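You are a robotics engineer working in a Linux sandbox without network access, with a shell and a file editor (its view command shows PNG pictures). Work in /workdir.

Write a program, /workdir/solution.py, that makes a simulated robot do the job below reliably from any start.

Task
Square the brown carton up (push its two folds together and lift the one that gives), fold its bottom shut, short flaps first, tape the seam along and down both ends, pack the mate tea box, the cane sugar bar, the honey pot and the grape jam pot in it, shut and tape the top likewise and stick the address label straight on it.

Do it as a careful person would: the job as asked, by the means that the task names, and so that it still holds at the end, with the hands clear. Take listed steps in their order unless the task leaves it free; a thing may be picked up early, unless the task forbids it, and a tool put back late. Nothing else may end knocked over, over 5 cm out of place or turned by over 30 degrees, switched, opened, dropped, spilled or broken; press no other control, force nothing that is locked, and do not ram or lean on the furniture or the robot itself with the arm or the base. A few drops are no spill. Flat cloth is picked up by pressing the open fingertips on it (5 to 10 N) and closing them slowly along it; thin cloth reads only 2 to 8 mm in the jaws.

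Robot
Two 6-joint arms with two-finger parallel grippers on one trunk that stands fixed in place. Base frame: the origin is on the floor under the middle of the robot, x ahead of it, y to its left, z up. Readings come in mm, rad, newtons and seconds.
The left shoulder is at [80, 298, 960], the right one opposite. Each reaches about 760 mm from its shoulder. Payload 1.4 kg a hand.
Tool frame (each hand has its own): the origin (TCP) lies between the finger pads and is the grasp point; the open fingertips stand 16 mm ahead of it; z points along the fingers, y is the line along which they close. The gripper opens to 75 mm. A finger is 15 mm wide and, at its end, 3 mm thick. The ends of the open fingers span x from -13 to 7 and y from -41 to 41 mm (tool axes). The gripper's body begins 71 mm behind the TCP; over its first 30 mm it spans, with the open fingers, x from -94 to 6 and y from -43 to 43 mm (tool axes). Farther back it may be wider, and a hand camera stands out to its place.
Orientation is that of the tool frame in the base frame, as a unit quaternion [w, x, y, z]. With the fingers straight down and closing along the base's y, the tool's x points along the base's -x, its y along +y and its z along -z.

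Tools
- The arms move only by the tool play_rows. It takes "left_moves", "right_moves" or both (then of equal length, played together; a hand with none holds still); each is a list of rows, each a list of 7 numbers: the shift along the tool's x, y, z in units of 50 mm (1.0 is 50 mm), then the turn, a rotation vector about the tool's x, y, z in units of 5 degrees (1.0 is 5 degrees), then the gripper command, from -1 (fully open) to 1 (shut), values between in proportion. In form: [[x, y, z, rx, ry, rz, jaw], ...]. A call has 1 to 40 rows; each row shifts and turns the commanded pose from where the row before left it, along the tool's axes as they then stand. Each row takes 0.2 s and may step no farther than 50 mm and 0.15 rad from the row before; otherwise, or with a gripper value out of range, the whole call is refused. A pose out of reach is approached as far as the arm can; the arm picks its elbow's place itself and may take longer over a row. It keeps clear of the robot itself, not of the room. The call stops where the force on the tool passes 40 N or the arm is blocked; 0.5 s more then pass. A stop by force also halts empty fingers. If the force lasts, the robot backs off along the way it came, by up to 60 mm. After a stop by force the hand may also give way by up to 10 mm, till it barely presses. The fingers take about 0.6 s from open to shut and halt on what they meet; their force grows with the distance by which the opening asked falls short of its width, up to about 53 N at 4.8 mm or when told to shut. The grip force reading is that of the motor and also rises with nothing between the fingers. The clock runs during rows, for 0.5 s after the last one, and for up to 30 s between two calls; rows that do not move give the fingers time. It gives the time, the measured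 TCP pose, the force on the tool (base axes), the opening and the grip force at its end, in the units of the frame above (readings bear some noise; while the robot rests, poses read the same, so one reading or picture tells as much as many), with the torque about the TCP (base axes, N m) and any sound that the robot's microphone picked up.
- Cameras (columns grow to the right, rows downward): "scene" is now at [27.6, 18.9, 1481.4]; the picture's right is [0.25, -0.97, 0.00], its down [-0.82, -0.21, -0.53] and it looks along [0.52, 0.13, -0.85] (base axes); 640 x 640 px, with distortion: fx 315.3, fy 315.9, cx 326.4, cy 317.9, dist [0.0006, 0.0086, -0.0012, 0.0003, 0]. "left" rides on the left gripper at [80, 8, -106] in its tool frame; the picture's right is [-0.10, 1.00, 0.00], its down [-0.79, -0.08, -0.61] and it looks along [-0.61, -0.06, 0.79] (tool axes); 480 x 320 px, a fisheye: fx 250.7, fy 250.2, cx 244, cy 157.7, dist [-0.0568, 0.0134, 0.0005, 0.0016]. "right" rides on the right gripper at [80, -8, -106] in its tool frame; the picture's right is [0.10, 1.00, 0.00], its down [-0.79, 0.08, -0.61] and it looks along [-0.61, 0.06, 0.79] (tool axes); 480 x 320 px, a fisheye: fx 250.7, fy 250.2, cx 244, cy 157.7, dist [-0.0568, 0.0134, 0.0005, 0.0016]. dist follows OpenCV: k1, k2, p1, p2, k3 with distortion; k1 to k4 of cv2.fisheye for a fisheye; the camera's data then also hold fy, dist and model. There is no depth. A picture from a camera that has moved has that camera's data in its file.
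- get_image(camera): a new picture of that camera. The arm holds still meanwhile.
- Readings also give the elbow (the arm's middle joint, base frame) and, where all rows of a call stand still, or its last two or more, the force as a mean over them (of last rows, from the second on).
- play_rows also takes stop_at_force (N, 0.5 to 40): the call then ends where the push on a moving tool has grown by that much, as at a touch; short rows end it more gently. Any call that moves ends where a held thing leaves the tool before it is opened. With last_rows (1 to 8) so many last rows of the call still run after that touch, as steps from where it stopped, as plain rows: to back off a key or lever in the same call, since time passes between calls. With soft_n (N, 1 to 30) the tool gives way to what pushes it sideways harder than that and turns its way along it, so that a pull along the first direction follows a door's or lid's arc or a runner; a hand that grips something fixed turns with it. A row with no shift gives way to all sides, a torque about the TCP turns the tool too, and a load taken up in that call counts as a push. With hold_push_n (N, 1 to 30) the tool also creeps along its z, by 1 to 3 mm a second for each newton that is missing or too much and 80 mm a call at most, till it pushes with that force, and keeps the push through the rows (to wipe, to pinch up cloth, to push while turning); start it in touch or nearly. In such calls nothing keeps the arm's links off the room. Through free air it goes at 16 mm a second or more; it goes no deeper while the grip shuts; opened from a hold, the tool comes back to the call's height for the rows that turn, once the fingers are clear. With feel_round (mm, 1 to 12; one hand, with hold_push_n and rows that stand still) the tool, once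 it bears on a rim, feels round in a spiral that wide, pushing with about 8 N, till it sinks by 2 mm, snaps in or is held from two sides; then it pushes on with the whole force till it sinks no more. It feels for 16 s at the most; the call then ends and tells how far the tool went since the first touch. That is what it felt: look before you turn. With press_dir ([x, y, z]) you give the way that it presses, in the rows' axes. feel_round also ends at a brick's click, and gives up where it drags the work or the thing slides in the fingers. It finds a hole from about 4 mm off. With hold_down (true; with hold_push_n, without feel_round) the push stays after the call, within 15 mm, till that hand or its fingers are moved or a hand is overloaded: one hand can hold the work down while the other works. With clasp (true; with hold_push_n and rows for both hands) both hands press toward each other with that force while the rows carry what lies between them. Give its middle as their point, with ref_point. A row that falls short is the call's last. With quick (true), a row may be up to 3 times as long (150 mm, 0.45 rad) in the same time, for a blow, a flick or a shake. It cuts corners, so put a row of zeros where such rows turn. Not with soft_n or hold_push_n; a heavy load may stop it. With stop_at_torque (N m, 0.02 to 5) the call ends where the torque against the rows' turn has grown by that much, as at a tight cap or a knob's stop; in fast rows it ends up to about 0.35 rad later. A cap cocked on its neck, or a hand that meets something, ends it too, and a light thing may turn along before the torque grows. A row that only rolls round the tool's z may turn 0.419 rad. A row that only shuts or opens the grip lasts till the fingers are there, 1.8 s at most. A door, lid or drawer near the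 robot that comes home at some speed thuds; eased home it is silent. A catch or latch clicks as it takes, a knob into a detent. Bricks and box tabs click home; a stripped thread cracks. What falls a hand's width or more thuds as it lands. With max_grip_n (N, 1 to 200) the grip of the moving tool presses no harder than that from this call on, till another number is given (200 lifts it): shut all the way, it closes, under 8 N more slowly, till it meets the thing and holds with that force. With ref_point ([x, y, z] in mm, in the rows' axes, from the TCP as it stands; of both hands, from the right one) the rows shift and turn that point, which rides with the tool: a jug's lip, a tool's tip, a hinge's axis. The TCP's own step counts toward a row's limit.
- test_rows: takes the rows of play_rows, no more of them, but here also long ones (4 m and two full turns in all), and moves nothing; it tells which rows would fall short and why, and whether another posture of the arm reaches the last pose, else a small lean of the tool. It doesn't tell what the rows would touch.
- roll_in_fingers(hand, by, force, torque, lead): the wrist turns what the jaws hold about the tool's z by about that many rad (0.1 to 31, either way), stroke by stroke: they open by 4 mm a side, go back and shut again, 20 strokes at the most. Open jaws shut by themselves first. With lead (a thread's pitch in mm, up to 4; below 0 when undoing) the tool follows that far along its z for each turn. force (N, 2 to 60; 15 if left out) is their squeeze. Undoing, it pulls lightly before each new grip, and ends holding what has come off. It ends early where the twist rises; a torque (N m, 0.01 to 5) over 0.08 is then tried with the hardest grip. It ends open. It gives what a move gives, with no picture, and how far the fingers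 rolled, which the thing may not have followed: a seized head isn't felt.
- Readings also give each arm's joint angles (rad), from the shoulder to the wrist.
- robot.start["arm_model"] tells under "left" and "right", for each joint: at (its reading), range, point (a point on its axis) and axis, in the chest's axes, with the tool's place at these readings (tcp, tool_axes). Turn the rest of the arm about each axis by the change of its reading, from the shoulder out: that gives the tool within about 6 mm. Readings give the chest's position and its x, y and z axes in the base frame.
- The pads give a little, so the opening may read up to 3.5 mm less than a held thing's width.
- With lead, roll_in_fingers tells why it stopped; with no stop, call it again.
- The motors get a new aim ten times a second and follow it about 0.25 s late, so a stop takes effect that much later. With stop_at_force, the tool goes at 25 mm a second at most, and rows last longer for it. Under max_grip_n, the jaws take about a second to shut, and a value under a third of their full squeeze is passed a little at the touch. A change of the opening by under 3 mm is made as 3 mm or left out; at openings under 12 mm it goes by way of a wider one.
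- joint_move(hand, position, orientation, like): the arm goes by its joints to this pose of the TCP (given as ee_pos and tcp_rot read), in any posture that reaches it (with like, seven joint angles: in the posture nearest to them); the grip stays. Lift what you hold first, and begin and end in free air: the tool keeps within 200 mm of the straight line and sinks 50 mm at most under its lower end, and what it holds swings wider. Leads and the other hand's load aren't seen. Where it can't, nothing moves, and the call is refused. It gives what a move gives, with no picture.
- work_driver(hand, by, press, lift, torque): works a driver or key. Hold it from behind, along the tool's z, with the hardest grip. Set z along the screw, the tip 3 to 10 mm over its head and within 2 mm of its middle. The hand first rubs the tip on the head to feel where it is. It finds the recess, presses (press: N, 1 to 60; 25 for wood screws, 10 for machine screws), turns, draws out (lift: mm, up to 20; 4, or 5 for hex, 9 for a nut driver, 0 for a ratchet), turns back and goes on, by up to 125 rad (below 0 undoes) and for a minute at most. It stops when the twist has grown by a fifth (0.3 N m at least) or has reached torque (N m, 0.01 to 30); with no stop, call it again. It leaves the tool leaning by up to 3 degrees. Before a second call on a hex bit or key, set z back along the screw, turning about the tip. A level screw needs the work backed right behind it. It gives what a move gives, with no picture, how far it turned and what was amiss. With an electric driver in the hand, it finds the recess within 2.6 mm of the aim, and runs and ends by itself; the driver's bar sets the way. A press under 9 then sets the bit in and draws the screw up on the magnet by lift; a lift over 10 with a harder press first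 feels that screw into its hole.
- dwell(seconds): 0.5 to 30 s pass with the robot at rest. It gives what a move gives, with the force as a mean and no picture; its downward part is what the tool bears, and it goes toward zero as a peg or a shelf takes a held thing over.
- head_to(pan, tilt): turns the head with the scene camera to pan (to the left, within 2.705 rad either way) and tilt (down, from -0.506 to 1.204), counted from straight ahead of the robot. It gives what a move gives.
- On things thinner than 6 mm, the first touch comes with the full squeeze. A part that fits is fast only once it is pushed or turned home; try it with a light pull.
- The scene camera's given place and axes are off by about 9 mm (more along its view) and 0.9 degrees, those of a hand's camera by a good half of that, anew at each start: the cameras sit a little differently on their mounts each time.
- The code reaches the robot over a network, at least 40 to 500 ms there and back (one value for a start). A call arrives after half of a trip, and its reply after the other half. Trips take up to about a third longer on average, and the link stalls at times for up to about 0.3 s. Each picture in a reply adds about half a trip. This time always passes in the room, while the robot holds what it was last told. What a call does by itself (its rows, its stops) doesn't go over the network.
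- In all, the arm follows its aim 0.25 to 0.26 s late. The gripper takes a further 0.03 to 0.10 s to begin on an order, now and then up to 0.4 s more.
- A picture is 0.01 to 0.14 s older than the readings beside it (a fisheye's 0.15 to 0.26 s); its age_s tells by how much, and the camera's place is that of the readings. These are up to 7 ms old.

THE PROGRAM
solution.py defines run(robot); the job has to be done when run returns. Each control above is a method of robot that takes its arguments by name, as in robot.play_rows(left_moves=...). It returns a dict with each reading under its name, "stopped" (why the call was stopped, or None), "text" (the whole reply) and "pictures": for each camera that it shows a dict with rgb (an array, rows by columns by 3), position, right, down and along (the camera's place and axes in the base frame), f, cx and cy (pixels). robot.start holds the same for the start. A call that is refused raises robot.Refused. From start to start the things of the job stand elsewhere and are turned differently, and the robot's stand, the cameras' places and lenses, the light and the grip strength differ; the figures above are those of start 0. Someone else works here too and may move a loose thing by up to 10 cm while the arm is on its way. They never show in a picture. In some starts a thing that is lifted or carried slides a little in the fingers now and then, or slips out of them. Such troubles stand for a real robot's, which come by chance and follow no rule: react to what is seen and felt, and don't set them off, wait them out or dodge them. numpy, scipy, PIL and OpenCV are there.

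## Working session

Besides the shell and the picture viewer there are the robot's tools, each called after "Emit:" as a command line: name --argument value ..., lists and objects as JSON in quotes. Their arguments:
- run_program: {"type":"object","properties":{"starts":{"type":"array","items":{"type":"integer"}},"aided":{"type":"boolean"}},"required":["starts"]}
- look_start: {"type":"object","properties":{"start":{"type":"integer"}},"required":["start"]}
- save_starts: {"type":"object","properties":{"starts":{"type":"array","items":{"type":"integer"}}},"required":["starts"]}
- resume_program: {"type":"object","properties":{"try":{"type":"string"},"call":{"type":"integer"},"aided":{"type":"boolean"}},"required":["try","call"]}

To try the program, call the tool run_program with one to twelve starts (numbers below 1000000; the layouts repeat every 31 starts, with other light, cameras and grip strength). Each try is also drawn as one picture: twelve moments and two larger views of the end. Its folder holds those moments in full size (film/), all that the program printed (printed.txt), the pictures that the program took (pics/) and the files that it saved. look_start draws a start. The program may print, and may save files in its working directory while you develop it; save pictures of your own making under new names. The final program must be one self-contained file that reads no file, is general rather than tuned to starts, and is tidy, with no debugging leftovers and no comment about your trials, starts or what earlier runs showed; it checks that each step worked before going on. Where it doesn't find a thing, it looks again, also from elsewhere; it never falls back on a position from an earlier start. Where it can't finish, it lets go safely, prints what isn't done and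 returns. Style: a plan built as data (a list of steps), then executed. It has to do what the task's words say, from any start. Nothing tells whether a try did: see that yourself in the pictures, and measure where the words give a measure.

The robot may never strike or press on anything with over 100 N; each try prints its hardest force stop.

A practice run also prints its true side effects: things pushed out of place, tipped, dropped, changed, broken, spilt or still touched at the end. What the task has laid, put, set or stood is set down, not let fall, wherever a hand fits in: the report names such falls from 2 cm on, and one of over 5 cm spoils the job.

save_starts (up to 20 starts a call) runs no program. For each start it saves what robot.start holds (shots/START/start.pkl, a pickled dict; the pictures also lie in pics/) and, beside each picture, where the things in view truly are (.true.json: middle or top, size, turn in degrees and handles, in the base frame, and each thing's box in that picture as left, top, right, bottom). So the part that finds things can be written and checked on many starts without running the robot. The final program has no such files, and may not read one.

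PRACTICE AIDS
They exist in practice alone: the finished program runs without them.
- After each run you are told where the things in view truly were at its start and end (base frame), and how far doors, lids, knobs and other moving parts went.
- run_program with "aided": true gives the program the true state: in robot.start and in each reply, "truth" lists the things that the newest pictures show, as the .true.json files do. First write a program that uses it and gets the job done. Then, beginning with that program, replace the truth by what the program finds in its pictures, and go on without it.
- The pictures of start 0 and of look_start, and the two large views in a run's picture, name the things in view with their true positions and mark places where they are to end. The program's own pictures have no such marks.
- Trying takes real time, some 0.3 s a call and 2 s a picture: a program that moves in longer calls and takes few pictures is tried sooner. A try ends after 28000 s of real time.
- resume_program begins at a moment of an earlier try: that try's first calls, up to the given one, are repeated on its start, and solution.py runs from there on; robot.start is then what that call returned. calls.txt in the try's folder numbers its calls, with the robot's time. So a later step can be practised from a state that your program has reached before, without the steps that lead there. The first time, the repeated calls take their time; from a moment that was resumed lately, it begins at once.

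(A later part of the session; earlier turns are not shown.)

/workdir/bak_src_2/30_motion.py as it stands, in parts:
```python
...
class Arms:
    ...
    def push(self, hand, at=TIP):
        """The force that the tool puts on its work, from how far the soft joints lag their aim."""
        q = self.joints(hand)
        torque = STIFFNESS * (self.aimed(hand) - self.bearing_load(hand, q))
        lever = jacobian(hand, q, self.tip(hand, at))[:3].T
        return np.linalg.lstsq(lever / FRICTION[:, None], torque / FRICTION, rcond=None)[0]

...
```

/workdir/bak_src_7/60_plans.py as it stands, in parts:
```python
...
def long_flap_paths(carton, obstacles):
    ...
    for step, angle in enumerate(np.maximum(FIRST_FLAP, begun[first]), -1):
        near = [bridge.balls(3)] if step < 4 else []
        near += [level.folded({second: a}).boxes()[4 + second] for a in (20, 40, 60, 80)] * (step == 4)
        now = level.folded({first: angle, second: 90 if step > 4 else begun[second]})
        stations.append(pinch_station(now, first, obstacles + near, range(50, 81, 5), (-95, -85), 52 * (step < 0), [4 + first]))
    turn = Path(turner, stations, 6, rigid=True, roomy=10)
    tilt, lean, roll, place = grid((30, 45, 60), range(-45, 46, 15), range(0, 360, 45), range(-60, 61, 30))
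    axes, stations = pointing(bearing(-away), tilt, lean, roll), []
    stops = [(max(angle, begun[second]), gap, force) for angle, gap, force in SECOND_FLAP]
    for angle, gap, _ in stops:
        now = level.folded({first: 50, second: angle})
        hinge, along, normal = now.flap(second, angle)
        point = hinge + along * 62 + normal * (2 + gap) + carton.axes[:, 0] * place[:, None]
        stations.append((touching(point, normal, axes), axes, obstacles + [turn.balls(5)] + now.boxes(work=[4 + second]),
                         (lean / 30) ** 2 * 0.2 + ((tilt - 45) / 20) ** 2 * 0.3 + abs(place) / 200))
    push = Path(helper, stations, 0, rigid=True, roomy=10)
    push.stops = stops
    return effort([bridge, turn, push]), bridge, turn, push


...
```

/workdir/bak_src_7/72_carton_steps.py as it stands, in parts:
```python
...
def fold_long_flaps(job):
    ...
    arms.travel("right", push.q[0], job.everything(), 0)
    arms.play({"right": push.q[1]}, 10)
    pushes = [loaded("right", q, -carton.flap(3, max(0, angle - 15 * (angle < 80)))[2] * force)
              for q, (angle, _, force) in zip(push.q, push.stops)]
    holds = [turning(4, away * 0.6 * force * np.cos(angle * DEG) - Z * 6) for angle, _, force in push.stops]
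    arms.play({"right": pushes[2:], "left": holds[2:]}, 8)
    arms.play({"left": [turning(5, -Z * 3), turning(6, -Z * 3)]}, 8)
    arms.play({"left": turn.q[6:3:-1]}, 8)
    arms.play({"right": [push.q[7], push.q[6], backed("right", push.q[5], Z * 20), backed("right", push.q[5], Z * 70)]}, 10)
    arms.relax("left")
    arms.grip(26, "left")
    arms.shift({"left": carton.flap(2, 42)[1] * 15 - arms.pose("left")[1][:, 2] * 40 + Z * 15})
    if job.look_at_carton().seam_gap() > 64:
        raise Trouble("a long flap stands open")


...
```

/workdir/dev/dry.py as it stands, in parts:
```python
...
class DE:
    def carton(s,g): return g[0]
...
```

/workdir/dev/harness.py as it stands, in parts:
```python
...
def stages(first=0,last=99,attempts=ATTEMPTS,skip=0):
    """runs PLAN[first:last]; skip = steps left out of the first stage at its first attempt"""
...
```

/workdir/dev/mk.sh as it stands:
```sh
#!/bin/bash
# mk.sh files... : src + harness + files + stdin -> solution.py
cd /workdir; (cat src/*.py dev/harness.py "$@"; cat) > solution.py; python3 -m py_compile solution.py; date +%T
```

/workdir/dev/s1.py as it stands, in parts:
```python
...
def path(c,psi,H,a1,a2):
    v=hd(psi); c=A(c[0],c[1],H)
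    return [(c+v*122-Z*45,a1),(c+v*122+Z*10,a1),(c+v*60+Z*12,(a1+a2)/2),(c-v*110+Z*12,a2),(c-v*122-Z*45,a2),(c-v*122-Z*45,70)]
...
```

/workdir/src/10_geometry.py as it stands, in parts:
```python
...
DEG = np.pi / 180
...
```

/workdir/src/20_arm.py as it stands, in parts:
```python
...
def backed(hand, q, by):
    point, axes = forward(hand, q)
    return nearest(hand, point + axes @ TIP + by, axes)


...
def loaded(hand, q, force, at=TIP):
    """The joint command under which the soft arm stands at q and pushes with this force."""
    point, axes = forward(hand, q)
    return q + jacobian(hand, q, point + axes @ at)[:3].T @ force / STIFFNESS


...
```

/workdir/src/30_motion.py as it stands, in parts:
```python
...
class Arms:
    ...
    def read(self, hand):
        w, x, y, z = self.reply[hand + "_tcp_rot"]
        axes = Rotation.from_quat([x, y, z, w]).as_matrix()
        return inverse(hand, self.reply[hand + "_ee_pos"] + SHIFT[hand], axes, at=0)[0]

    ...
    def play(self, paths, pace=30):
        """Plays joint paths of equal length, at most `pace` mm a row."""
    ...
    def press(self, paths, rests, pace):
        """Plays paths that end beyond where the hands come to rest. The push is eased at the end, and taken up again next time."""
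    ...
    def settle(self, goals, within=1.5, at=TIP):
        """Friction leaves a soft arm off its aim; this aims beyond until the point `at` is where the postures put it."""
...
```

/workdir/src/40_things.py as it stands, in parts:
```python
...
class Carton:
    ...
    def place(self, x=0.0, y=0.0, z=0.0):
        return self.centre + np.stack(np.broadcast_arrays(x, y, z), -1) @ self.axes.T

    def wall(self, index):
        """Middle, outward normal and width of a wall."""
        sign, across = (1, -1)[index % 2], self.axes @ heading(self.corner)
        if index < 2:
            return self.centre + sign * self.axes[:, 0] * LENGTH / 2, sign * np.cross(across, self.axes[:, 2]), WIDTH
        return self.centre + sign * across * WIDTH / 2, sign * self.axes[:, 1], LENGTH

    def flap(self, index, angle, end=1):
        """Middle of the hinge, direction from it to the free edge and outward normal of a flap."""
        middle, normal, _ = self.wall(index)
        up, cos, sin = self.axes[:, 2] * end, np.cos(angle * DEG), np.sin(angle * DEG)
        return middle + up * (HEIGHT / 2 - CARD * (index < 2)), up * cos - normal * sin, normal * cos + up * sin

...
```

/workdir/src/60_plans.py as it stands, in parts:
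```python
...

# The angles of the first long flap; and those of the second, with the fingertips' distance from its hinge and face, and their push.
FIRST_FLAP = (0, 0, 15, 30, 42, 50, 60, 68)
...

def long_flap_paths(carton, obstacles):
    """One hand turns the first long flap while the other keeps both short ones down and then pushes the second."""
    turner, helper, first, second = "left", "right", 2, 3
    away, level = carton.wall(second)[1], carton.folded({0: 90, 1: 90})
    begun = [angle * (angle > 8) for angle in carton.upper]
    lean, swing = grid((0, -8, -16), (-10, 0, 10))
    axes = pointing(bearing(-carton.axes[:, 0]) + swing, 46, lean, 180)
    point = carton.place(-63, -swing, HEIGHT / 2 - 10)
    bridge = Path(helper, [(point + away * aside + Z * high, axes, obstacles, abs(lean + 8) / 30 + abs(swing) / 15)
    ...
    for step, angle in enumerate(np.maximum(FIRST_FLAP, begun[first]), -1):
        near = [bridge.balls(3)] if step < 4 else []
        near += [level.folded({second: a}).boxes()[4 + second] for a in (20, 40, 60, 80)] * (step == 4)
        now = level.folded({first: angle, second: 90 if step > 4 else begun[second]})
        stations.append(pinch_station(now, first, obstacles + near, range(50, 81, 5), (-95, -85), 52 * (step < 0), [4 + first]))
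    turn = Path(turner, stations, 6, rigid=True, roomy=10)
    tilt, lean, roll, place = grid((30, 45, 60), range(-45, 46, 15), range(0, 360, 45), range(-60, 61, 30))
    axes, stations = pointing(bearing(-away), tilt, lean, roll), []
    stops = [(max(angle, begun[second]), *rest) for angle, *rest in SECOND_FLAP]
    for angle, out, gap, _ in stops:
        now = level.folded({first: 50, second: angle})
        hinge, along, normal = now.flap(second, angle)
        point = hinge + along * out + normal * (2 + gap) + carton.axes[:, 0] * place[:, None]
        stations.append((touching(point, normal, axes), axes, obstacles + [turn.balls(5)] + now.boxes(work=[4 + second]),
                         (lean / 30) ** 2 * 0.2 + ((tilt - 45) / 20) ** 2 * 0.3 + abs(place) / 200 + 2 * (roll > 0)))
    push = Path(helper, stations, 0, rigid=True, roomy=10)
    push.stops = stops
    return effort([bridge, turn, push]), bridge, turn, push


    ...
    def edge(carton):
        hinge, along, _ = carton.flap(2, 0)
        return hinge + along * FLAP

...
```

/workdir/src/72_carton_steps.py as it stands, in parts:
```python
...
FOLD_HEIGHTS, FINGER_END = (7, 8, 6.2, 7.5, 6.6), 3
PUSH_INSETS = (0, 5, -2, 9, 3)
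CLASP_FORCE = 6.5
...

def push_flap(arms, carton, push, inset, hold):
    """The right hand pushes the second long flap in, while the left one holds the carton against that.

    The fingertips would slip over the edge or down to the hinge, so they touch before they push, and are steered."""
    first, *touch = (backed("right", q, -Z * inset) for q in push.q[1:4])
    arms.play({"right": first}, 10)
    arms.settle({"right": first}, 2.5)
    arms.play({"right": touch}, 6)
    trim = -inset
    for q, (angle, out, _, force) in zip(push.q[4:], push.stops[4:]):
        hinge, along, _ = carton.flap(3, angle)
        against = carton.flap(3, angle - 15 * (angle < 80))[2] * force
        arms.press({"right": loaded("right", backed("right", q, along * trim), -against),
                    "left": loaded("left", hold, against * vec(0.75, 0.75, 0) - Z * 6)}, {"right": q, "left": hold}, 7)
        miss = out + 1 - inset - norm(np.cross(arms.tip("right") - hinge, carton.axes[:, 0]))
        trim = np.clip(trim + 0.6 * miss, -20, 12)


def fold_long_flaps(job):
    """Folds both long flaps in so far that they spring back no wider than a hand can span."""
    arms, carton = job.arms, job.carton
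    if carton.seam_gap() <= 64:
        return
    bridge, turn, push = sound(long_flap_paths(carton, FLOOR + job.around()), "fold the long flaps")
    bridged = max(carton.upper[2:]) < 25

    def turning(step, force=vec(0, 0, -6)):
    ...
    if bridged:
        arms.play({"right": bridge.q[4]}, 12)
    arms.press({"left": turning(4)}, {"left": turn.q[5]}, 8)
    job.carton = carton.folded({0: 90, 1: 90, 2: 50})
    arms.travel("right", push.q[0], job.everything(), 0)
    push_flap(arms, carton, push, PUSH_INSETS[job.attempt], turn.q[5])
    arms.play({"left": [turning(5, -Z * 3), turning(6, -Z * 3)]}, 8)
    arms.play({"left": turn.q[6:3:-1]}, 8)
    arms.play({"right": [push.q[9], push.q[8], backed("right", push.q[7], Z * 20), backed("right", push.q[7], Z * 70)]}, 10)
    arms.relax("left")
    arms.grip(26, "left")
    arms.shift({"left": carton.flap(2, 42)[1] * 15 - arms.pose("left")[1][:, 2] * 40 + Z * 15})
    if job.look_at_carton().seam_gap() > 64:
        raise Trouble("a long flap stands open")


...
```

```bash
cd /workdir; python3 - <<'EOF'
import re
p='src/60_plans.py'; s=open(p).read()
a=s.index("# The angles of the first long flap;"); b=s.index("def long_flap_paths")
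s=s[:a]+'''# The angles of the first long flap; and those of the second, with the fingertips' gap to its face and their push.
FIRST_FLAP = (0, 0, 15, 30, 42, 50, 60, 68)
SECOND_FLAP = ((0, 30, 0), (0, 8, 0), (3, 0, 0), (12, 0, 7), (25, 0, 7), (40, 0, 6), (55, 0, 6), (70, 0, 6), (85, 0, 6), (92, 0, 7))


'''+s[b:]
s=s.replace('''    stops = [(max(angle, begun[second]), *rest) for angle, *rest in SECOND_FLAP]
    for angle, out, gap, _ in stops:''','''    stops = [(max(angle, begun[second]), gap, force) for angle, gap, force in SECOND_FLAP]
    for angle, gap, _ in stops:''')
s=s.replace("point = hinge + along * out + normal * (2 + gap) + carton.axes[:, 0] * place[:, None]","point = hinge + along * 62 + normal * (2 + gap) + carton.axes[:, 0] * place[:, None]")
open(p,'w').write(s)
p='src/72_carton_steps.py'; s=open(p).read()
s=s.replace("PUSH_INSETS = (0, 5, -2, 9, 3)","PUSH_INSETS = (2, 6, 0, 9, 4)")
a=s.index("def push_flap("); b=s.index("def fold_long_flaps")
s=s[:a]+'''def push_flap(arms, carton, push, inset, hold):
    """The right hand pushes the second long flap in, just under its edge, while the left one holds the carton against that.

    The flap is touched before the push builds up, which would lift a free fingertip over the edge."""
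    track = [backed("right", q, -Z * inset * (angle < 30)) for q, (angle, _, _) in zip(push.q, push.stops)]
    arms.play({"right": track[1]}, 10)
    arms.settle({"right": track[1]}, 2.5)
    arms.play({"right": track[2:4]}, 6)
    for q, (angle, _, force) in zip(track[3:], push.stops[3:]):
        against = carton.flap(3, max(0, angle - 15 * (angle < 80)))[2] * force
        holding = carton.wall(3)[1] * 0.75 * force * np.cos(angle * DEG) - Z * 6
        arms.press({"right": loaded("right", q, -against), "left": loaded("left", hold, holding)}, {"right": q, "left": hold}, 8)


'''+s[b:]
s=s.replace('''[push.q[9], push.q[8], backed("right", push.q[7], Z * 20), backed("right", push.q[7], Z * 70)]''','''[push.q[7], push.q[6], backed("right", push.q[5], Z * 20), backed("right", push.q[5], Z * 70)]''')
open(p,'w').write(s)
EOF
grep -n "def press" -A22 src/30_motion.py; sed -n 1,140p src/30_motion.py
dev/mk.sh dev/_r.py <<'EOF'
def main(a): stages(4,5,attempts=1,skip=2)
EOF
```

```text
90:    def press(self, paths, rests, pace):
91-        """Plays paths that end beyond where the hands come to rest. The push is eased at the end, and taken up again next time."""
92-        ends = {hand: np.atleast_2d(path)[-1] for hand, path in paths.items()}
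93-        if paths.keys() <= self.pressed.keys():
94-            paths = {hand: np.vstack([self.pressed[hand], path]) for hand, path in paths.items()}
95-        for share in np.linspace(1, 0.5, 11):
96-            eased = {hand: q + (ends[hand] - q) * share for hand, q in rests.items()}
97-            if all(self.may_rest(hand, q, eased[hand]) for hand, q in rests.items()):
98-                break
99-        try:
100-            self.play({hand: np.vstack([path, eased[hand]]) if share < 1 else path for hand, path in paths.items()}, pace)
101-        except Blocked:
102-            self.leeway -= 6
103-            self.play({hand: (q + eased[hand]) / 2 for hand, q in rests.items()}, pace)
104-            share = 0
105-        self.pressed = ends if share < 1 else {}
106-
107-    def send(self, aims, **options):
108-        before, self.pressed = dict(self.aim), {}
109-        try:
110-            reply = self.call("play_rows", **{hand + "_moves": self.rows(hand, aims[hand]) for hand in aims}, **options)
111-        except Trouble:
112-            self.aim = before
# ---------------------------------------------------------------- motion


class Trouble(Exception):
    """A step did not work."""


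class Blocked(Trouble):
    """The robot found a hand too far from its aim, and let off."""


class FellShort(Trouble):
    """The robot did not take a hand all the way."""


class Arms:
    """Moves the two arms along paths of true joint angles, and keeps the aims that the motors were last given."""

    def __init__(self, robot):
        self.robot, self.reply = robot, robot.start
        self.aim = {hand: self.read(hand) for hand in HANDS}
        self.asked = {hand: min(self.opening(hand), FULL_OPENING) for hand in HANDS}
        self.load = {hand: None for hand in HANDS}
        self.adrift = {hand: False for hand in HANDS}
        self.heard, self.waiting, self.pressed, self.leeway = "", None, {}, 46

    def call(self, name, **arguments):
        try:
            reply = getattr(self.robot, name)(**arguments)
        except self.robot.Refused as refusal:
            raise Trouble(f"the robot refused a move ({refusal})") from None
        if "left_ee_pos" in reply:
            self.reply = reply
        self.heard += reply.get("heard", "")
        return reply

    def sounds(self):
        """What was heard since this was last asked."""
        heard, self.heard = self.heard, ""
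        return heard

    def read(self, hand):
        w, x, y, z = self.reply[hand + "_tcp_rot"]
        axes = Rotation.from_quat([x, y, z, w]).as_matrix()
        return inverse(hand, self.reply[hand + "_ee_pos"] + SHIFT[hand], axes, at=0)[0]

    def pose(self, hand):
        return forward(hand, self.joints(hand))

    def tip(self, hand, at=TIP):
        point, axes = self.pose(hand)
        return point + axes @ at

    def opening(self, hand):
        return self.reply[hand + "_gripper_width"]

    def joints(self, hand):
        return self.read(hand) + misreading(hand, self.read(hand))

    def aimed(self, hand):
        return self.aim[hand] + misreading(hand, self.aim[hand])

    def balls(self, hand, q=None):
        q = self.joints(hand) if q is None else q
        return Balls(*body(hand, q, self.opening(hand), self.extra(hand)))

    def extra(self, hand):
        return self.load[hand] and self.load[hand].balls

    def bearing_load(self, hand, q):
        load = self.load[hand]
        return q if load is None else loaded(hand, q, Z * load.weight, load.centre)

    def play(self, paths, pace=30):
        """Plays joint paths of equal length, at most `pace` mm a row."""
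        paths = {hand: np.vstack([self.aim[hand]] + [within_reach(hand, self.bearing_load(hand, q)) - misreading(hand, q)
                                                     for q in np.atleast_2d(path)]) for hand, path in paths.items()}
        counts = np.max([rows_needed(hand, path, pace) for hand, path in paths.items()], axis=0)
        aims = {hand: np.vstack([np.linspace(a, b, n + 1)[1:] for a, b, n in zip(path, path[1:], counts)])
                for hand, path in paths.items()}
        for first in range(0, counts.sum(), 40):
            self.send({hand: aims[hand][first:first + 40] for hand in aims})

    def may_rest(self, hand, q, command):
        """The robot counts a hand as blocked that ends a call farther from its aim than its push accounts for."""
        aim, point = self.bearing_load(hand, command), forward(hand, q)[0]
        push = np.linalg.solve(jacobian(hand, q, point).T, STIFFNESS * (aim - q))[:3]
        return norm(forward(hand, aim)[0] - point) < self.leeway + 4 * max(0, norm(push) - 3)

    def press(self, paths, rests, pace):
        """Plays paths that end beyond where the hands come to rest. The push is eased at the end, and taken up again next time."""
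        ends = {hand: np.atleast_2d(path)[-1] for hand, path in paths.items()}
        if paths.keys() <= self.pressed.keys():
            paths = {hand: np.vstack([self.pressed[hand], path]) for hand, path in paths.items()}
        for share in np.linspace(1, 0.5, 11):
            eased = {hand: q + (ends[hand] - q) * share for hand, q in rests.items()}
            if all(self.may_rest(hand, q, eased[hand]) for hand, q in rests.items()):
                break
        try:
            self.play({hand: np.vstack([path, eased[hand]]) if share < 1 else path for hand, path in paths.items()}, pace)
        except Blocked:
            self.leeway -= 6
            self.play({hand: (q + eased[hand]) / 2 for hand, q in rests.items()}, pace)
            share = 0
        self.pressed = ends if share < 1 else {}

    def send(self, aims, **options):
        before, self.pressed = dict(self.aim), {}
        try:
            reply = self.call("play_rows", **{hand + "_moves": self.rows(hand, aims[hand]) for hand in aims}, **options)
        except Trouble:
            self.aim = before
            raise
        short = any(hand + " hand out of reach, approached as far as the arm can" in reply for hand in aims)
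        if reply["stopped"] or short:
            for hand in HANDS if reply["stopped"] else aims:
                self.aim[hand], self.adrift[hand] = self.read(hand), True
            why = reply["stopped"] or "a pose was out of reach"
            raise (Blocked if "blocked" in why else Trouble if reply["stopped"] else FellShort)(why)

    def anchor(self, hand):
        """After a stop the robot's aim is uncertain; a joint move in free air sets it anew."""
        self.aim[hand], self.adrift[hand] = self.read(hand), False
        self.call("joint_move", hand=hand, position=list(self.reply[hand + "_ee_pos"]),
                  orientation=list(self.reply[hand + "_tcp_rot"]), like=list(self.reply[hand + "_joint angles"]))

    def rows(self, hand, aims):
        rows = []
        for aim in aims:
            (last_point, last_axes), (point, axes) = forward(hand, self.aim[hand]), forward(hand, aim)
            rows.append([*(last_axes.T @ (point - last_point) / 50).tolist(),
                         *(to_rotvec(last_axes.T @ axes) / (5 * DEG)).tolist(),
                         float(1 - 2 * self.asked[hand] / FULL_OPENING)])
            self.aim[hand] = aim
        return rows

    def grip(self, opening, *hands, **options):
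        self.asked.update(dict.fromkeys(hands, opening))
        self.send({hand: [self.aim[hand]] * 4 for hand in hands}, **options)

00:24:40
```

```bash
cd /workdir; python3 - <<'EOF'
p='src/72_carton_steps.py'; s=open(p).read()
a=s.index("    for q, (angle, _, force) in zip(track[3:], push.stops[3:]):"); b=s.index("def fold_long_flaps")
s=s[:a]+'''    pushes, holds = [], []
    for q, (angle, _, force) in zip(track[3:], push.stops[3:]):
        pushes.append(loaded("right", q, -carton.flap(3, max(0, angle - 15 * (angle < 80)))[2] * force))
        holds.append(loaded("left", hold, carton.wall(3)[1] * 0.75 * force * np.cos(angle * DEG) - Z * 6))
    arms.press({"right": pushes, "left": holds}, {"right": push.q[-1], "left": hold}, 7)


'''+s[b:]
open(p,'w').write(s)
EOF
dev/mk.sh dev/_r.py <<'EOF'
def main(a): stages(4,5,attempts=1,skip=2)
EOF
```

```text
00:24:55
```

Emit:
resume_program --try "117_start146" --call 183 --aided true

```text
start 146: the program ran to its end; ended at 429 s after 21 calls; force stops 0; side effects: none; picture: runs/121_start146/film.png
truly, at the start (base frame, mm): mate tea box middle [398.0, 176.0, 761.0], turned -141.0 degrees; brown carton inside top [494.0, -1.0, 818.0], turned -119.0 degrees; cane sugar bar middle [526.0, 342.0, 758.0], turned -47.0 degrees; honey pot middle [386.0, -330.0, 763.0], turned 79.0 degrees; grape jam pot middle [526.0, -347.0, 763.0], turned -152.0 degrees; address label middle [636.0, 203.0, 815.0], turned -92.0 degrees; brown carton back bottom flap middle [383.0, -111.0, 751.0], turned to 0.0 degrees (shut 90.0, open 0.0); brown carton back wall middle [461.0, -154.0, 751.0], turned to 178.0 degrees (shut 90.0, open 0.0); brown carton left bottom flap middle [475.0, 49.0, 748.0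], turned to 0.0 degrees (shut 90.0, open 0.0); brown carton front bottom flap middle [455.0, 20.0, 742.0], turned to 0.0 degrees (shut 90.0, open 0.0); brown carton back top flap middle [539.0, -196.0, 751.0], turned to 0.0 degrees (shut 90.0, open 0.0); brown carton left wall middle [550.0, 8.0, 748.0], turned to 2.0 degrees (shut 90.0, open 0.0); label feeder middle [662.0, 202.0, 777.0], turned -92.0 degrees; brown carton front top flap middle [611.0, -65.0, 742.0], turned to 0.0 degrees (shut 90.0, open 0.0); brown carton left top flap middle [624.0, -32.0, 748.0], turned to 0.0 degrees (shut 90.0, open 0.0)
truly, at the end (base frame, mm): brown carton middle [386.0, -55.0, 866.0], turned -62.0 degrees; mate tea box middle [378.0, 328.0, 761.0], turned -175.0 degrees; cane sugar bar middle [526.0, 342.0, 758.0], turned -47.0 degrees; honey pot middle [431.0, -420.0, 763.0], turned 44.0 degrees; grape jam pot middle [602.0, -395.0, 763.0], turned -171.0 degrees; address label middle [636.0, 203.0, 815.0], turned -92.0 degrees; red tape gun middle [524.0, -530.0, 769.0], turned 41.0 degrees; brown carton left wall middle [401.0, 81.0, 866.0], turned to 90.2 degrees (shut 90.0, open 0.0); brown carton left bottom flap middle [419.0, 47.0, 915.0], turned to 86.7 degrees (shut 90.0, open 0.0); brown carton front bottom flap middle [412.0, -41.0, 942.0], turned to 50.1 degrees (shut 90.0, open 0.0); brown carton right bottom flap middle [488.0, -83.0, 915.0], turned to 87.1 degrees (shut 90.0, open 0.0); brown carton right wall middle [506.0, -117.0, 866.0], turned to 90.2 degrees (shut 90.0, open 0.0)
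truly, parts that move: brown carton back bottom flap turns from 90 (shut) to 0 (open) degrees: 0 at the start, -1.5 to 67.7 on the way, 34.8 at the end; brown carton back wall turns from 90 (shut) to 0 (open) degrees: 178 at the start, 89.4 to 178 on the way, 89.8 at the end; brown carton left bottom flap turns from 90 (shut) to 0 (open) degrees: 0 at the start, 0 to 105.8 on the way, 86.7 at the end; brown carton front bottom flap turns from 90 (shut) to 0 (open) degrees: 0 at the start, -1.5 to 89.3 on the way, 50.1 at the end; brown carton back top flap turns from 90 (shut) to 0 (open) degrees: 0 at the start, 0 to 2.7 on the way, 0.8 at the end; brown carton left wall turns from 90 (shut) to 0 (open) degrees: 2 at the start, 2 to 90.6 on the way, 90.2 at the end; brown carton front top flap turns from 90 (shut) to 0 (open) degrees: 0 at the start, -0.1 to 2.7 on the way, 0.2 at the end; brown carton left top flap turns from 90 (shut) to 0 (open) degrees: 0 at the start, 0 to 0.3 on the way, 0.3 at the end
```

```bash
cd /workdir; cat src/*.py > solution.py; python3 -m py_compile solution.py && echo ok; python3 -m pyflakes solution.py 2>/dev/null | head; for d in runs/117_*; do echo $d $(stat -c '%w %y' $d/film.png | cut -c12-19,47-55) $(ls -t --full-time $d/pics | tail -1 | awk '{print $7}' | cut -c1-8); done; ls runs | tail -5; awk 'length>135' solution.py | wc -l
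```

```text
ok
runs/117_start125 23:50:40 00:00:00 00:00:00
runs/117_start126 23:50:46 00:00:00 00:00:00
runs/117_start127 23:55:04 00:00:00 00:00:00
runs/117_start130 23:57:00 00:00:00 00:00:00
runs/117_start132 23:52:28 00:00:00 00:00:00
runs/117_start134 23:48:14 00:00:00 00:00:00
runs/117_start137 23:56:20 00:00:00 00:00:00
runs/117_start138 23:52:38 00:00:00 00:00:00
runs/117_start140 23:48:37 00:00:00 00:00:00
runs/117_start142 23:55:01 00:00:00 00:00:00
runs/117_start145 23:52:34 00:00:00 00:00:00
runs/117_start146 23:48:25 00:00:00 00:00:00
117_start146
118_start146
119_start146
120_start146
121_start146
3
```

```bash
cd /workdir; sed -n 140,244p src/30_motion.py; cat src/55_eyes.py; grep -n "def fit_carton" -A45 src/50_vision.py; grep -n "def nudging_plan" -A40 src/60_plans.py
```

```text
    def settle(self, goals, within=1.5, at=TIP):
        """Friction leaves a soft arm off its aim; this aims beyond until the point `at` is where the postures put it."""
        for _ in range(4):
            ways = {hand: place_of(hand, q, at) - self.tip(hand, at) for hand, q in goals.items()}
            if max(map(norm, ways.values())) < within:
                break
            self.play({hand: self.unloaded(hand, self.aimed(hand)) + np.clip(q - self.joints(hand), -0.04, 0.04) * 0.8
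                       for hand, q in goals.items()}, 8)

    def unloaded(self, hand, q):
        return 2 * q - self.bearing_load(hand, q)

    def relax(self, *hands):
        self.play({hand: self.joints(hand) for hand in hands}, pace=12)

    def shift(self, ways, pace=15):
        """Moves the fingertips of each hand straight from where they are, as far as the arm allows."""
        parts = np.linspace(0, 1, int(max(map(norm, ways.values())) / 20) + 2)[1:]
        with suppress(FellShort):
            self.play({hand: [backed(hand, self.joints(hand), by * part) for part in parts] for hand, by in ways.items()}, pace)

    def travel(self, hand, goal, obstacles, opening=None, pace=45, trailing=None):
        """Takes one arm through free air to a posture, round the obstacles and the other arm."""
        if opening is not None:
            self.asked[hand] = opening
        if self.adrift[hand]:
            self.anchor(hand)
        obstacles = obstacles + [self.balls(OTHER[hand])]
        widest, extra = max(self.asked[hand], self.opening(hand)), self.extra(hand) if trailing is None else trailing
        self.play({hand: route(hand, self.joints(hand), goal, widest, obstacles, extra)}, pace)

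    def rest(self, hand):
        """Where a hand is parked: out of sight, or low over the spot from which it has taken its load."""
        return self.waiting if self.load[hand] else parked(hand)

    def is_parked(self, hand):
        return np.abs(self.joints(hand) - self.rest(hand)).max() < 0.12

    def park(self, hand, obstacles):
        if not self.is_parked(hand):
            self.travel(hand, self.rest(hand), obstacles)

    def begin(self, starts, obstacles, opening=None):
        """Brings the hands to these postures; an arm that is in the way, or has no posture, is parked first."""
        def room(hand):
            return clearance(hand, starts[hand], FULL_OPENING, [self.balls(OTHER[hand])], self.extra(hand))

        hands = sorted(starts, key=room, reverse=True)
        if len(hands) == 1 or room(hands[0]) < 30:
            self.park(OTHER[hands[0]], obstacles)
        for hand in hands:
            self.travel(hand, starts[hand], obstacles, opening)


def rows_needed(hand, path, pace):
    points, axes = forward(hand, np.linspace(path[:-1], path[1:], 9))
    shift = 8 * norm(np.diff(points, axis=0)).max(0)
    turn = 8 * norm(np.diff(axes, axis=0).reshape(8, -1, 9)).max(0) / np.sqrt(2)
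    sweep = np.abs(np.diff(path, axis=0)).max(1)
    return np.ceil(np.maximum(shift / pace, np.maximum(turn, sweep) / min(0.12, pace * 0.004)) + 1e-6).astype(int)


def parked(hand):
    return inverse(hand, vec(260, 440 * SIDE[hand], 1030), pointing(35 * SIDE[hand], 15))[0]


def route(hand, start, goal, opening, obstacles, extra):
    """The cheapest chain of straight joint moves; the links between candidates are checked only when needed."""
    nodes = [start, goal]
    for end in (start, goal):
        point, axes = forward(hand, end)
        inward = unit((arm_base(hand) - point) * vec(1, 1, 0))
        for away in (Z, -axes[:, 2], unit(Z + inward), unit(Z - axes[:, 2])):
            for far in (60, 130, 220):
                nodes.append(within_reach(hand, inverse(hand, point + away * far, axes, at=0)[0]))
    random = np.random.default_rng(0)
    between = start + (goal - start) * random.uniform(0, 1, (60, 1))
    nodes += list(within_reach(hand, between + random.normal(vec(0, -0.5, 0, 0, 0, 0), 0.4, (60, 6))))
    nodes = np.array(nodes)
    gaps = clearance(hand, nodes, opening, obstacles, extra)
    usable = gaps > 15
    usable[:2] = True
    nodes, ends = nodes[usable], gaps[:2]
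    length = norm((nodes[:, None] - nodes[None]) * vec(450, 450, 350, 200, 200, 120))
    cost, known = length + 30, np.eye(len(nodes), dtype=bool)
    for _ in range(300):
        before = dijkstra(cost, indices=0, return_predecessors=True)[1]
        chain = [1]
        while chain[0]:
            chain.insert(0, before[chain[0]])
        fresh = [(a, b) for a, b in zip(chain, chain[1:]) if not known[a, b]]
        if not fresh:
            break
        for a, b in fresh:
            q = np.linspace(nodes[a], nodes[b], int(length[a, b] / 16) + 3)
            wanted = np.full(len(q), 30.0)
            for end, gap in zip((start, goal), ends):
                wanted = np.minimum(wanted, gap - 1 + 0.15 * norm(forward(hand, q)[0] - forward(hand, end)[0]))
            lack = np.maximum(0, wanted - clearance(hand, q, opening, obstacles, extra))
            cost[a, b] = cost[b, a] = length[a, b] + 30 + lack.max() ** 2 * 4 + lack.sum() * 3
            known[a, b] = known[b, a] = True
    return nodes[chain[1:]]


# ---------------------------------------------------------------- looking

HEAD_PANS, HEAD_TILT = (0.0, 0.25, -0.25), 1.05
SURVEY_POSTURES = {
    "left": ((17, 24, 118, 16, -58, -52), (-21, 47, 64, 65, -61, -36), (-46, 45, 58, 68, 25, -91),
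             (-15, 38, 67, 73, 1, 6), (-57, 51, 64, 68, 34, 101), (0, -29, 156, 15, -17, 106)),
    "right": ((-22, 24, 109, 51, 55, 92), (31, -16, 149, -14, 28, 105), (53, 19, 98, 62, -31, 51),
              (18, 29, 86, 48, -4, -35), (34, 41, 70, 78, -12, -100), (75, 32, 104, 30, -64, -98))}
CAMERA_SPREAD = {"scene": vec(7, 6, 9, 0.55, 0.55, 0.55), **dict.fromkeys(HANDS, vec(4.5, 3.5, 6, 0.3, 0.3, 0.3))}
JOINT_SPREAD, VIEW_SPREAD = vec(0.45, 0.35, 0.5, 2.7, 1.8, 2.5), vec(1.2, 1.2, 1.2, 0.2, 0.2, 0.2)
LANDMARKS = ("flat", "honey", "jam", "label", "tea", "sugar")


class Eyes:
    """Takes pictures and knows how far off the cameras sit on their mounts."""

    def __init__(self, arms):
        self.arms, self.errors, self.mounts = arms, {camera: np.zeros(6) for camera in CAMERA_SPREAD}, {}
        for hand in HANDS:
            view, (point, axes) = View(arms.reply["pictures"][hand]), forward(hand, arms.read(hand))
            self.mounts[hand] = axes.T @ (view.position - point), axes.T @ view.axes

    def corrected(self, view):
        if view.camera == "scene":
            return view.moved(self.errors["scene"])
        point, axes = forward(view.camera, view.joints + misreading(view.camera, view.joints))
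        other, (place, attitude), error = copy.copy(view), self.mounts[view.camera], self.errors[view.camera]
        other.position, other.axes = point + axes @ (place + error[:3]), axes @ from_rotvec(error[3:] * DEG) @ attitude
        return other

    def raw(self, camera):
        view = View(self.arms.call("get_image", camera=camera)["pictures"][camera])
        view.camera = camera
        if camera in HANDS:
            axes = view.axes @ self.mounts[camera][1].T
            view.joints = inverse(camera, view.position + SHIFT[camera] - axes @ self.mounts[camera][0], axes, at=0)[0]
        view.tones = tones_of(self.corrected(view), [self.arms.balls(hand) for hand in HANDS])
        view.shades = np.where(np.isnan(view.tones), np.nan, view.rgb / 100).astype(np.float32)
        return view

    def look(self, camera="scene"):
        return self.corrected(self.raw(camera))

    def calibrate(self, views, poses):
        """Finds the joints' offsets and the cameras' errors with which all views agree on where the things are."""
        def model(numbers):
            sixes, places = numbers[:-3 * len(poses)].reshape(-1, 6), numbers[-3 * len(poses):].reshape(-1, 3)
            self.errors = dict(zip(CAMERA_SPREAD, sixes))
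            for hand, offset in zip(HANDS, sixes[3:]):
                set_offset(hand, offset * DEG)
            seen = [self.corrected(view).moved(change) for view, change in zip(views, [np.zeros(6), *sixes[5:]])]
            return [(seen[k], image, placed(edges, places[n])) for k, n, image, edges in sights]

        spread = np.concatenate([*CAMERA_SPREAD.values(), *[JOINT_SPREAD] * 2, *[VIEW_SPREAD] * (len(views) - 1)])
        numbers = start = np.r_[spread * 0, np.ravel(list(poses.values()))]
        for rough, reaches in ((True, (32, 22, 14, 9, 6, 4)), (False, (3, 2))):
            sights = [(k, n, LOOKS[name].image(view) if rough else view.shades, LOOKS[name].outline(view, pose))
                      for k, view in enumerate(views) for n, (name, pose) in enumerate(poses.items())
                      if name == "flat" or not np.isnan(sample(view.tones, view.project(vec(*pose[:2], TABLE)))).any()]
            numbers, trust = refine(model, start, np.r_[spread, (40, 40, 5) * len(poses)], reaches, first=numbers)
        model(numbers)
        return trust.mean()

    def carton(self, guesses):
        """The carton as the likeliest of the guesses has it, about where that stands or else where most card shows."""
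        view = self.look()
        middle = LOOKS["flat"].spots(view, *WORK_AREA)[0][0]
        elsewhere = [guess.but(centre=vec(*middle, guess.centre[2]), axes=rot_z(turn) @ guess.axes)
                     for guess in guesses for turn in (0, 65, -65)]
        for tries in (guesses, elsewhere):
            _, shown, carton = max((fit_carton(view, guess) for guess in tries), key=lambda fit: fit[0])
            if shown > 0.6:
                return carton
        raise Trouble("the carton is not to be seen as it should stand")


304:def fit_carton(view, expected):
305-    """Fits the carton's place, corner and upper flaps; gives the evidence, how much of it looks like card, and the fit."""
306-    upright, prone = np.abs(expected.axes[2, :0:-1]) > 0.7
307-    firm = expected.is_taped()
308-    cover = np.nan_to_num(likeness(view.tones, "card") - likeness(view.tones, "table") - likeness(view.tones, "white") / 2)
309-    shades = view.tones * np.float32((3, 2, 1.5))
310-
311-    def state(numbers):
312-        x, y, turn, corner, *upper = numbers
313-        height = TABLE + CARD / 2 + np.sin(corner * DEG) * WIDTH / 2 if prone else expected.centre[2]
314-        return expected.but(centre=vec(x, y, height), axes=rot_z(turn) @ expected.axes, corner=corner, upper=upper)
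315-
316-    def best_shift(numbers):
317-        carton = state(numbers)
318-        mask = silhouette(view, carton.boxes())
319-        left, top, wide, high = cv2.boundingRect(mask)
320-        window = np.pad(cover, 45)[top:top + high + 90, left:left + wide + 90]
321-        _, score, _, at = cv2.minMaxLoc(cv2.matchTemplate(window, np.float32(mask[top:top + high, left:left + wide]), cv2.TM_CCORR))
322-        return score, np.r_[view.at_height(view.project(carton.centre) + at - 45, carton.centre[2])[:2], numbers[2:]]
323-
324-    def evidence(numbers):
325-        boxes = state(numbers).boxes()
326-        edges = panel_edges(boxes)
327-        at, out = across(view, edges[in_sight(view.position, edges[:, 0], boxes)])
328-        crowd = np.exp(-((at[:, None] - at) ** 2).sum(-1) / 12).sum(1)
329-        strength = np.minimum(steps_found(shades, at, out, 1)[1], 0.45) - 0.22
330-        surprise = 3 * np.minimum(np.abs(numbers[4:] - expected.upper) / 25, 1).sum()
331-        return (strength / crowd).sum() * 2 + (cover * silhouette(view, boxes)).sum() / 25 - surprise
332-
333-    def scan(numbers, index, values):
334-        return max((np.r_[numbers[:index], value, numbers[index + 1:]] for value in values), key=evidence)
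335-
336-    def visible(numbers):
337-        boxes = state(numbers).boxes()
338-        return in_sight(view.position, panel_edges(boxes)[:, 0], boxes)
339-
340-    def settled(numbers, reaches):
341-        return refine(lambda numbers: [(view, shades, panel_edges(state(numbers).boxes()))], numbers,
342-                      [8, 8, 5, 0.1 if firm else 5] + [8 if upright else 0.5] * 4, reaches, visible)[0]
343-
344-    numbers = vec(*expected.centre[:2], 0, expected.corner, *expected.upper)
345-    corners = np.r_[2, 15:121:12] - numbers[3] if prone else np.arange(-30, 31, 10)
346-    for turns, corners in ((range(-40, 41, 8), corners), (range(-6, 7, 2), np.arange(-6, 7, 3))):
347-        corners = [90] if firm else numbers[3] + corners
348-        numbers = max((best_shift(np.r_[numbers[:2], numbers[2] + turn, max(2, corner), numbers[4:]])
349-                       for turn in turns for corner in corners), key=lambda option: option[0])[1]
60:def nudging_plan(flat, things, skip):
61-    """The push that brings the flat carton nearest to a place with room for the hands at both folds, but for the `skip` best."""
62-    def poorness(carton):
63-        beside = carton.place(np.outer((-1, 1), (205, 240, 290)), vec(20, 60, 110))
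64-        room = min((thing.distance(beside) - vec(20, 40, 55)).min() for thing in things)
65-        return (np.maximum(0, 1 - room / 30) ** 2 * 3 + things.crowding(carton, 25, 90)
66-                + (wrap(bearing(carton.axes[:, 0]) + 82) / 25) ** 2 + (norm(carton.centre[:2] - vec(480, -20)) / 120) ** 2)
67-
68-    pushes = [(vec(x, 0, 126 * side), -Z * side) for x in (-160, -120, -80, 0, 80, 120, 160) for side in (1, -1)]
69-    pushes += [(vec(186 * side, 0, z), -X * side) for z in (-100, -35, 0, 35, 100) for side in (1, -1)]
70-    options, least = [], min(10, flat.room(things) - 2)
71-    for spot, inward in pushes:
72-        states = nudged(flat, spot, inward)
73-        for count, state in enumerate(states[1:], 2):
74-            if state.room(things) < least:
75-                break
76-            options.append((poorness(state), states[:count], spot, inward))
77-    options.sort(key=lambda option: option[0])
78-    return cheapest((nudging_path(*option[1:], things) for option in options[skip:]), 5, 40)
79-
80-
81-SQUARING = (2, 2, 2, 24, 45, 62, 76, 90, 106, 85, 65, 50)
82-
83-
84-def squaring_paths(flat, obstacles):
85-    """The left hand stops the first fold while the right one lifts the second, with level fingertips, and pushes it over."""
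86-    along, yaw = flat.axes[:, 0], bearing(flat.axes[:, 0])
87-    front = flat.wall(3)[0] - along * 8
88-    states = [lying(front, yaw, corner) for corner in np.maximum(SQUARING, flat.corner)]
89-    lean, roll, more, swing = grid((-45, -30, -14, -7, 0, 7, 14, 30, 45), (90, 270), (-20, -10, 0, 10), (-18, 0, 18))
90-    dislike = abs(lean) / 100 + abs(more) / 20 + abs(swing) / 30
91-    options = []
92-    for offset in (0, -30, 30):
93-        stations = {hand: [] for hand in HANDS}
94-        for step, carton in enumerate(states):
95-            gap, high = {0: (20, 75), 1: (20, 0), len(states) - 1: (22, 12)}.get(step, (0, 0))
96-            aside, lower = carton.axes[:, 2] * offset + Z * high, 14 * min(1, carton.corner / 90) ** 2
97-            first = front - along * (LENGTH / 2 + 3 + 1.5 * high * (step > 0)) + aside
98-            second = carton.wall(0)[0] + carton.axes @ heading(carton.corner) * (WIDTH / 2 - lower) + aside + Z
99-            second += along * (gap + max(0, lower * np.cos(carton.corner * DEG)))
100-            panels = lying(front, yaw, min(carton.corner, 85)).boxes(work=range(12), by=FINGERS)
```

```bash
cd /workdir; python3 - <<'EOF'
import os,glob,collections,time
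g=collections.defaultdict(list)
for d in glob.glob('runs/*_start*'):
    n=int(os.path.basename(d)[:3]); 
    if n<96: continue
    f=d+'/film.png'
    if not os.path.exists(f): continue
    t=float(os.popen('stat -c %W '+f).read()); s=float(os.popen('stat -c %W '+d).read())
    c=len(open(d+'/calls.txt').readlines()) if os.path.exists(d+'/calls.txt') else 0
    g[n].append((s,t,c))
last=None
for n in sorted(g):
    v=g[n]; e=max(x[1] for x in v)
    print(n,len(v),time.strftime('%H:%M',time.gmtime(min(x[0] for x in v))),time.strftime('%H:%M',time.gmtime(e)),'since last %.0f'%((e-last)/60) if last else '',[x[2] for x in v]); last=e
EOF
sed -n 349,375p src/50_vision.py
```

```text
96 6 14:19 14:43  [262, 56, 137, 223, 220, 108]
97 1 14:51 15:07 since last 24 [243]
98 1 15:09 15:22 since last 15 [227]
99 1 15:23 15:26 since last 4 [243]
100 1 15:28 15:31 since last 5 [243]
101 1 15:50 15:54 since last 23 [262]
102 1 15:58 16:03 since last 8 [271]
103 5 16:15 17:05 since last 62 [782, 767, 482, 193, 226]
105 8 17:56 18:31 since last 87 [388, 629, 269, 319, 376, 255, 599, 300]
106 2 18:57 18:58 since last 27 [62, 34]
107 12 19:07 19:35 since last 37 [603, 656, 760, 626, 702, 426, 298, 647, 580, 623, 574, 658]
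108 12 19:59 20:26 since last 51 [628, 788, 693, 614, 607, 615, 588, 595, 567, 609, 601, 558]
109 1 20:28 20:47 since last 22 [631]
110 1 20:48 20:52 since last 5 [641]
111 1 20:53 20:57 since last 5 [642]
112 12 21:11 21:36 since last 39 [702, 634, 652, 654, 659, 652, 622, 713, 658, 708, 437, 265]
113 1 21:43 21:45 since last 9 [143]
114 1 21:49 21:51 since last 6 [91]
115 2 21:57 22:00 since last 9 [133, 115]
116 12 22:10 22:54 since last 54 [662, 646, 128, 627, 662, 658, 618, 670, 710, 654, 651, 131]
117 12 23:04 23:57 since last 63 [574, 641, 636, 675, 619, 560, 608, 697, 681, 643, 668, 840]
118 1 00:02 00:14 since last 17 [222]
119 1 00:16 00:18 since last 4 [212]
120 1 00:20 00:23 since last 5 [211]
121 1 00:25 00:27 since last 4 [204]
                       for turn in turns for corner in corners), key=lambda option: option[0])[1]
    numbers = settled(numbers, (5, 3))
    for index in range(4, 8) if upright else ():
        numbers = scan(numbers, index, range(-16, 101, 4))
    numbers = settled(numbers, (4, 3, 2))
    carton = state(np.r_[numbers[:3], max(2, numbers[3]), numbers[4:]])
    inside = view.tones[silhouette(view, carton.boxes()) > 0]
    foreign = likeness(inside, "table") + likeness(inside, "white") * (min(expected.upper) < 80)
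    return evidence(numbers), 1 - np.nanmean(foreign) * 4, carton




def fit_held_label(view, middle, yaw):
    """How far the label that droops from the fingers is turned from this yaw, and how much of its outline shows.

    `middle` is the point of its middle line at which it is held."""
    def model(numbers):
        turn, roll, slope, droop = numbers[3:]
        slopes = (slope + droop * np.linspace(-0.07, 0.93, 8)) * DEG
        spine = np.cumsum([vec(0, 0, 0), *(vec(np.cos(a), 0, -np.sin(a)) * 114 / 8 for a in slopes)], axis=0)
        corners = np.vstack([spine + Y * 38, spine[::-1] - Y * 38]) - spine[1]
        return [(view, image, rim(middle + numbers[:3] + corners @ (rot_z(yaw + turn) @ rot_x(roll)).T, 6.5))]

    image = likeness(view.tones, "white")
    numbers, trust = refine(model, vec(0, 0, 0, 0, 0, 18, 18), (6, 6, 3, 8, 2.5, 1.5, 3), (8, 5, 3, 2))
    return numbers[3], trust.mean()
```

```bash
cd /workdir; python3 - <<'EOF'
import re,glob
for p in glob.glob('src/*.py'):
    s=open(p).read(); t=re.sub(r'\n{4,}','\n\n\n',s)
    if t!=s: open(p,'w').write(t); print('fixed',p)
EOF
cat src/*.py > solution.py; python3 - <<'EOF'
import ast,re,collections
s=open('/workdir/solution.py').read(); t=ast.parse(s)
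names=collections.Counter(re.findall(r'[A-Za-z_]\w*',s))
for n in ast.walk(t):
    if isinstance(n,(ast.FunctionDef,ast.ClassDef)) and names[n.name]<2 and not n.name.startswith('__'): print('unused def',n.name)
for n in t.body:
    if isinstance(n,ast.Assign):
        for x in ast.walk(n.targets[0]):
            if isinstance(x,ast.Name) and names[x.id]<2: print('unused',x.id)
    if isinstance(n,(ast.Import,ast.ImportFrom)):
        for a in n.names:
            if names[a.asname or a.name]<2: print('unused import',a.name)
import builtins,symtable
top=symtable.symtable(s,'s','exec'); defined={x.get_name() for x in top.get_symbols() if x.is_assigned() or x.is_imported() or x.is_namespace()}
def walk(tb):
    for x in tb.get_symbols():
        if x.is_global() and x.get_name() not in defined and not hasattr(builtins,x.get_name()): print('undefined',x.get_name(),tb.get_name())
    for c in tb.get_children(): walk(c)
walk(top)
for f in ast.walk(t):
    if isinstance(f,ast.FunctionDef):
        c=collections.Counter((x.id,type(x.ctx).__name__) for x in ast.walk(f) if isinstance(x,ast.Name))
        for (k,ctx) in c:
            if ctx=='Store' and (k,'Load') not in c and k!='_': print('unused local',f.name,k)
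        for a in f.args.args:
            if (a.arg,'Load') not in c and a.arg not in('self','_'): print('unused arg',f.name,a.arg)
EOF
grep -n "print(\|open(\|truth" solution.py; grep -n "#" solution.py | grep -v "^[0-9]*:# -----" | cut -c1-170; head -30 solution.py; awk 'length>135{print FNR": "length}' solution.py
```

```text
fixed src/50_vision.py
unused def run
unused local moving_path length
2651:        print(f"Trouble in trying to {what}: {trouble}.")
2665:            print("Not done:", "; ".join(what for what, _ in PLAN[number:]) + ".")
2667:    print("The carton is packed, taped and labelled.")
12:# Lengths are in mm and forces in N. Joint angles are in rad, all other angles in degrees.
194:# The joints truly stand off their readings by OFFSET, and each arm's base by SHIFT; set_offset gives both.
811:# A tone is log(red / green), log(blue / green) and log(green), counted from the table's own colour.
1483:# The angles of the first long flap; and those of the second, with the fingertips' gap to its face and their push.
1572:# The gun's frame has its origin in the roller, x away from the handle and y toward the roll.
1720:# For each of the goods: where it enters the carton's mouth, its place inside, and another in case that is taken.
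1794:# Its stops tell how far the fingertips are behind and above their grip on the label, and their slope.
1934:# Every step looks at how things stand, does what is missing and checks it, so that it can be tried again.
2591:# Each stage is a list of steps. After a trouble the hands are freed, and the stage is gone through anew.
import copy
from contextlib import suppress
from functools import partial

import cv2
import numpy as np
from scipy.optimize import least_squares
from scipy.sparse.csgraph import dijkstra
from scipy.spatial.transform import Rotation

# ---------------------------------------------------------------- geometry
# Lengths are in mm and forces in N. Joint angles are in rad, all other angles in degrees.

DEG = np.pi / 180
X, Y, Z = np.eye(3)


def vec(*parts):
    return np.array(parts, float)


def unit(v):
    v = np.asarray(v, float)
    return v / np.linalg.norm(v, axis=-1, keepdims=True)


def norm(v):
    return np.linalg.norm(v, axis=-1)


694: 139
696: 141
1420: 138
```

```bash
cd /workdir; sed -n 688,698p solution.py; sed -n 1416,1422p solution.py; grep -n "def moving_path" -A24 src/*.py | cut -d- -f2- | cut -c1-170
```

```text
        return self.but(upper=[angle] * 4)

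    def half_round(self, axis):
        """The same carton, described in axes that are turned half round their x (0) or z (2)."""
        if axis == 2:
            order = (1, 0, 3, 2)
            return Carton(self.centre, self.axes @ rot_z(180), *[[end[k] for k in order] for end in (self.upper, self.lower)], self.corner)
        order = (0, 1, 3, 2)
        return Carton(self.centre, self.axes @ rot_x(180), *[[end[k] for k in order] for end in (self.lower, self.upper)], 180 - self.corner)

    def facing(self):

def quarter_turned(carton, x, y, yaw):
    """The carton at this place after a quarter turn that takes its upper side away from the robot."""
    across = crosswise(carton)
    return carton.but(centre=vec(x, y, 0), axes=rot_z(yaw + 90 - bearing(across)) @ from_rotvec(across * 90 * DEG) @ carton.axes).rested()


src/64_goods_plans.py:25:def moving_path(name, pose, point, yaw, taking, leaving, above, tilts, leans, skews):
26-    """A hand's path down to one of the goods, and down from the point `above` to set it at this point and yaw.
27-
28-    `taking` and `leaving` are the obstacles at the two places. A box may be taken askew by one of the skews."""
29-    length, width, height = GOODS[name]
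30-    grips = (range(0, 360, 30), (-16, -8, 0), [0], [0]) if name in POTS else ((0, 180), [0], (0, 20), skews)
31-    turn, swing, place, askew, half, tilt, lean = grid(*grips, (0, 180), tilts, leans)
32-    first, last = rot_z(pose[2] + turn + half), rot_z(yaw) @ rot_x(lean) @ rot_z(half + swing)
33-    dislike = abs(tilt) / 100 + abs(lean) / 30 + place / 100 + abs(askew) / 12
34-    grip = X * (place + PAD_MIDDLE * np.sin(tilt * DEG) * (name in POTS))[:, None] + Z * (height - GRIP_DEPTH)
35-    starts, ends = vec(*pose[:2], TABLE) + np.einsum("kij,kj->ki", first, grip), point + np.einsum("kij,kj->ki", last, grip)
36-    square, first, last = first @ pointing(0, tilt), first @ pointing(0, tilt, askew), last @ pointing(0, tilt)
37-    stations = [(starts - first[:, :, 2] * back + Z * z, first, taking, dislike) for back, z in ((70, 15), (35, 8), (0, 0), (0, 70))]
38-    stations += [(ends + (above - point) * vec(aside, aside, part) + Z * 5, last, leaving, dislike)
39-                 for aside, part in zip((1, 0.65, 0.3, 0, 0, 0), np.linspace(1, 0, 6))]
40-    cost, path = easiest(Path(hand, stations, width + 12, stride=360, roomy=12, rigid=True) for hand in HANDS)
41-    pick = path.picks[0]
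42-    return cost, path, Held(name, pose, starts[pick], square[pick]), vec(*point[:2], yaw)
43-
44-
45-def packing_path(name, pose, carton, things, spare=False):
46-    """The path that takes one of the goods to its place in the carton; close to a long wall the hand leans away from it."""
47-    (x, y), above = STOWAGE[name][1 + spare], carton.place(*STOWAGE[name][0], HEIGHT / 2 + FLAP + 20)
48-    leans = [10 * np.sign(y)] if abs(y) > 33 else range(-10, 11, 5)
49-    return moving_path(name, pose, carton.place(x, y, CARD - HEIGHT / 2), bearing(carton.axes[:, 0]),
```

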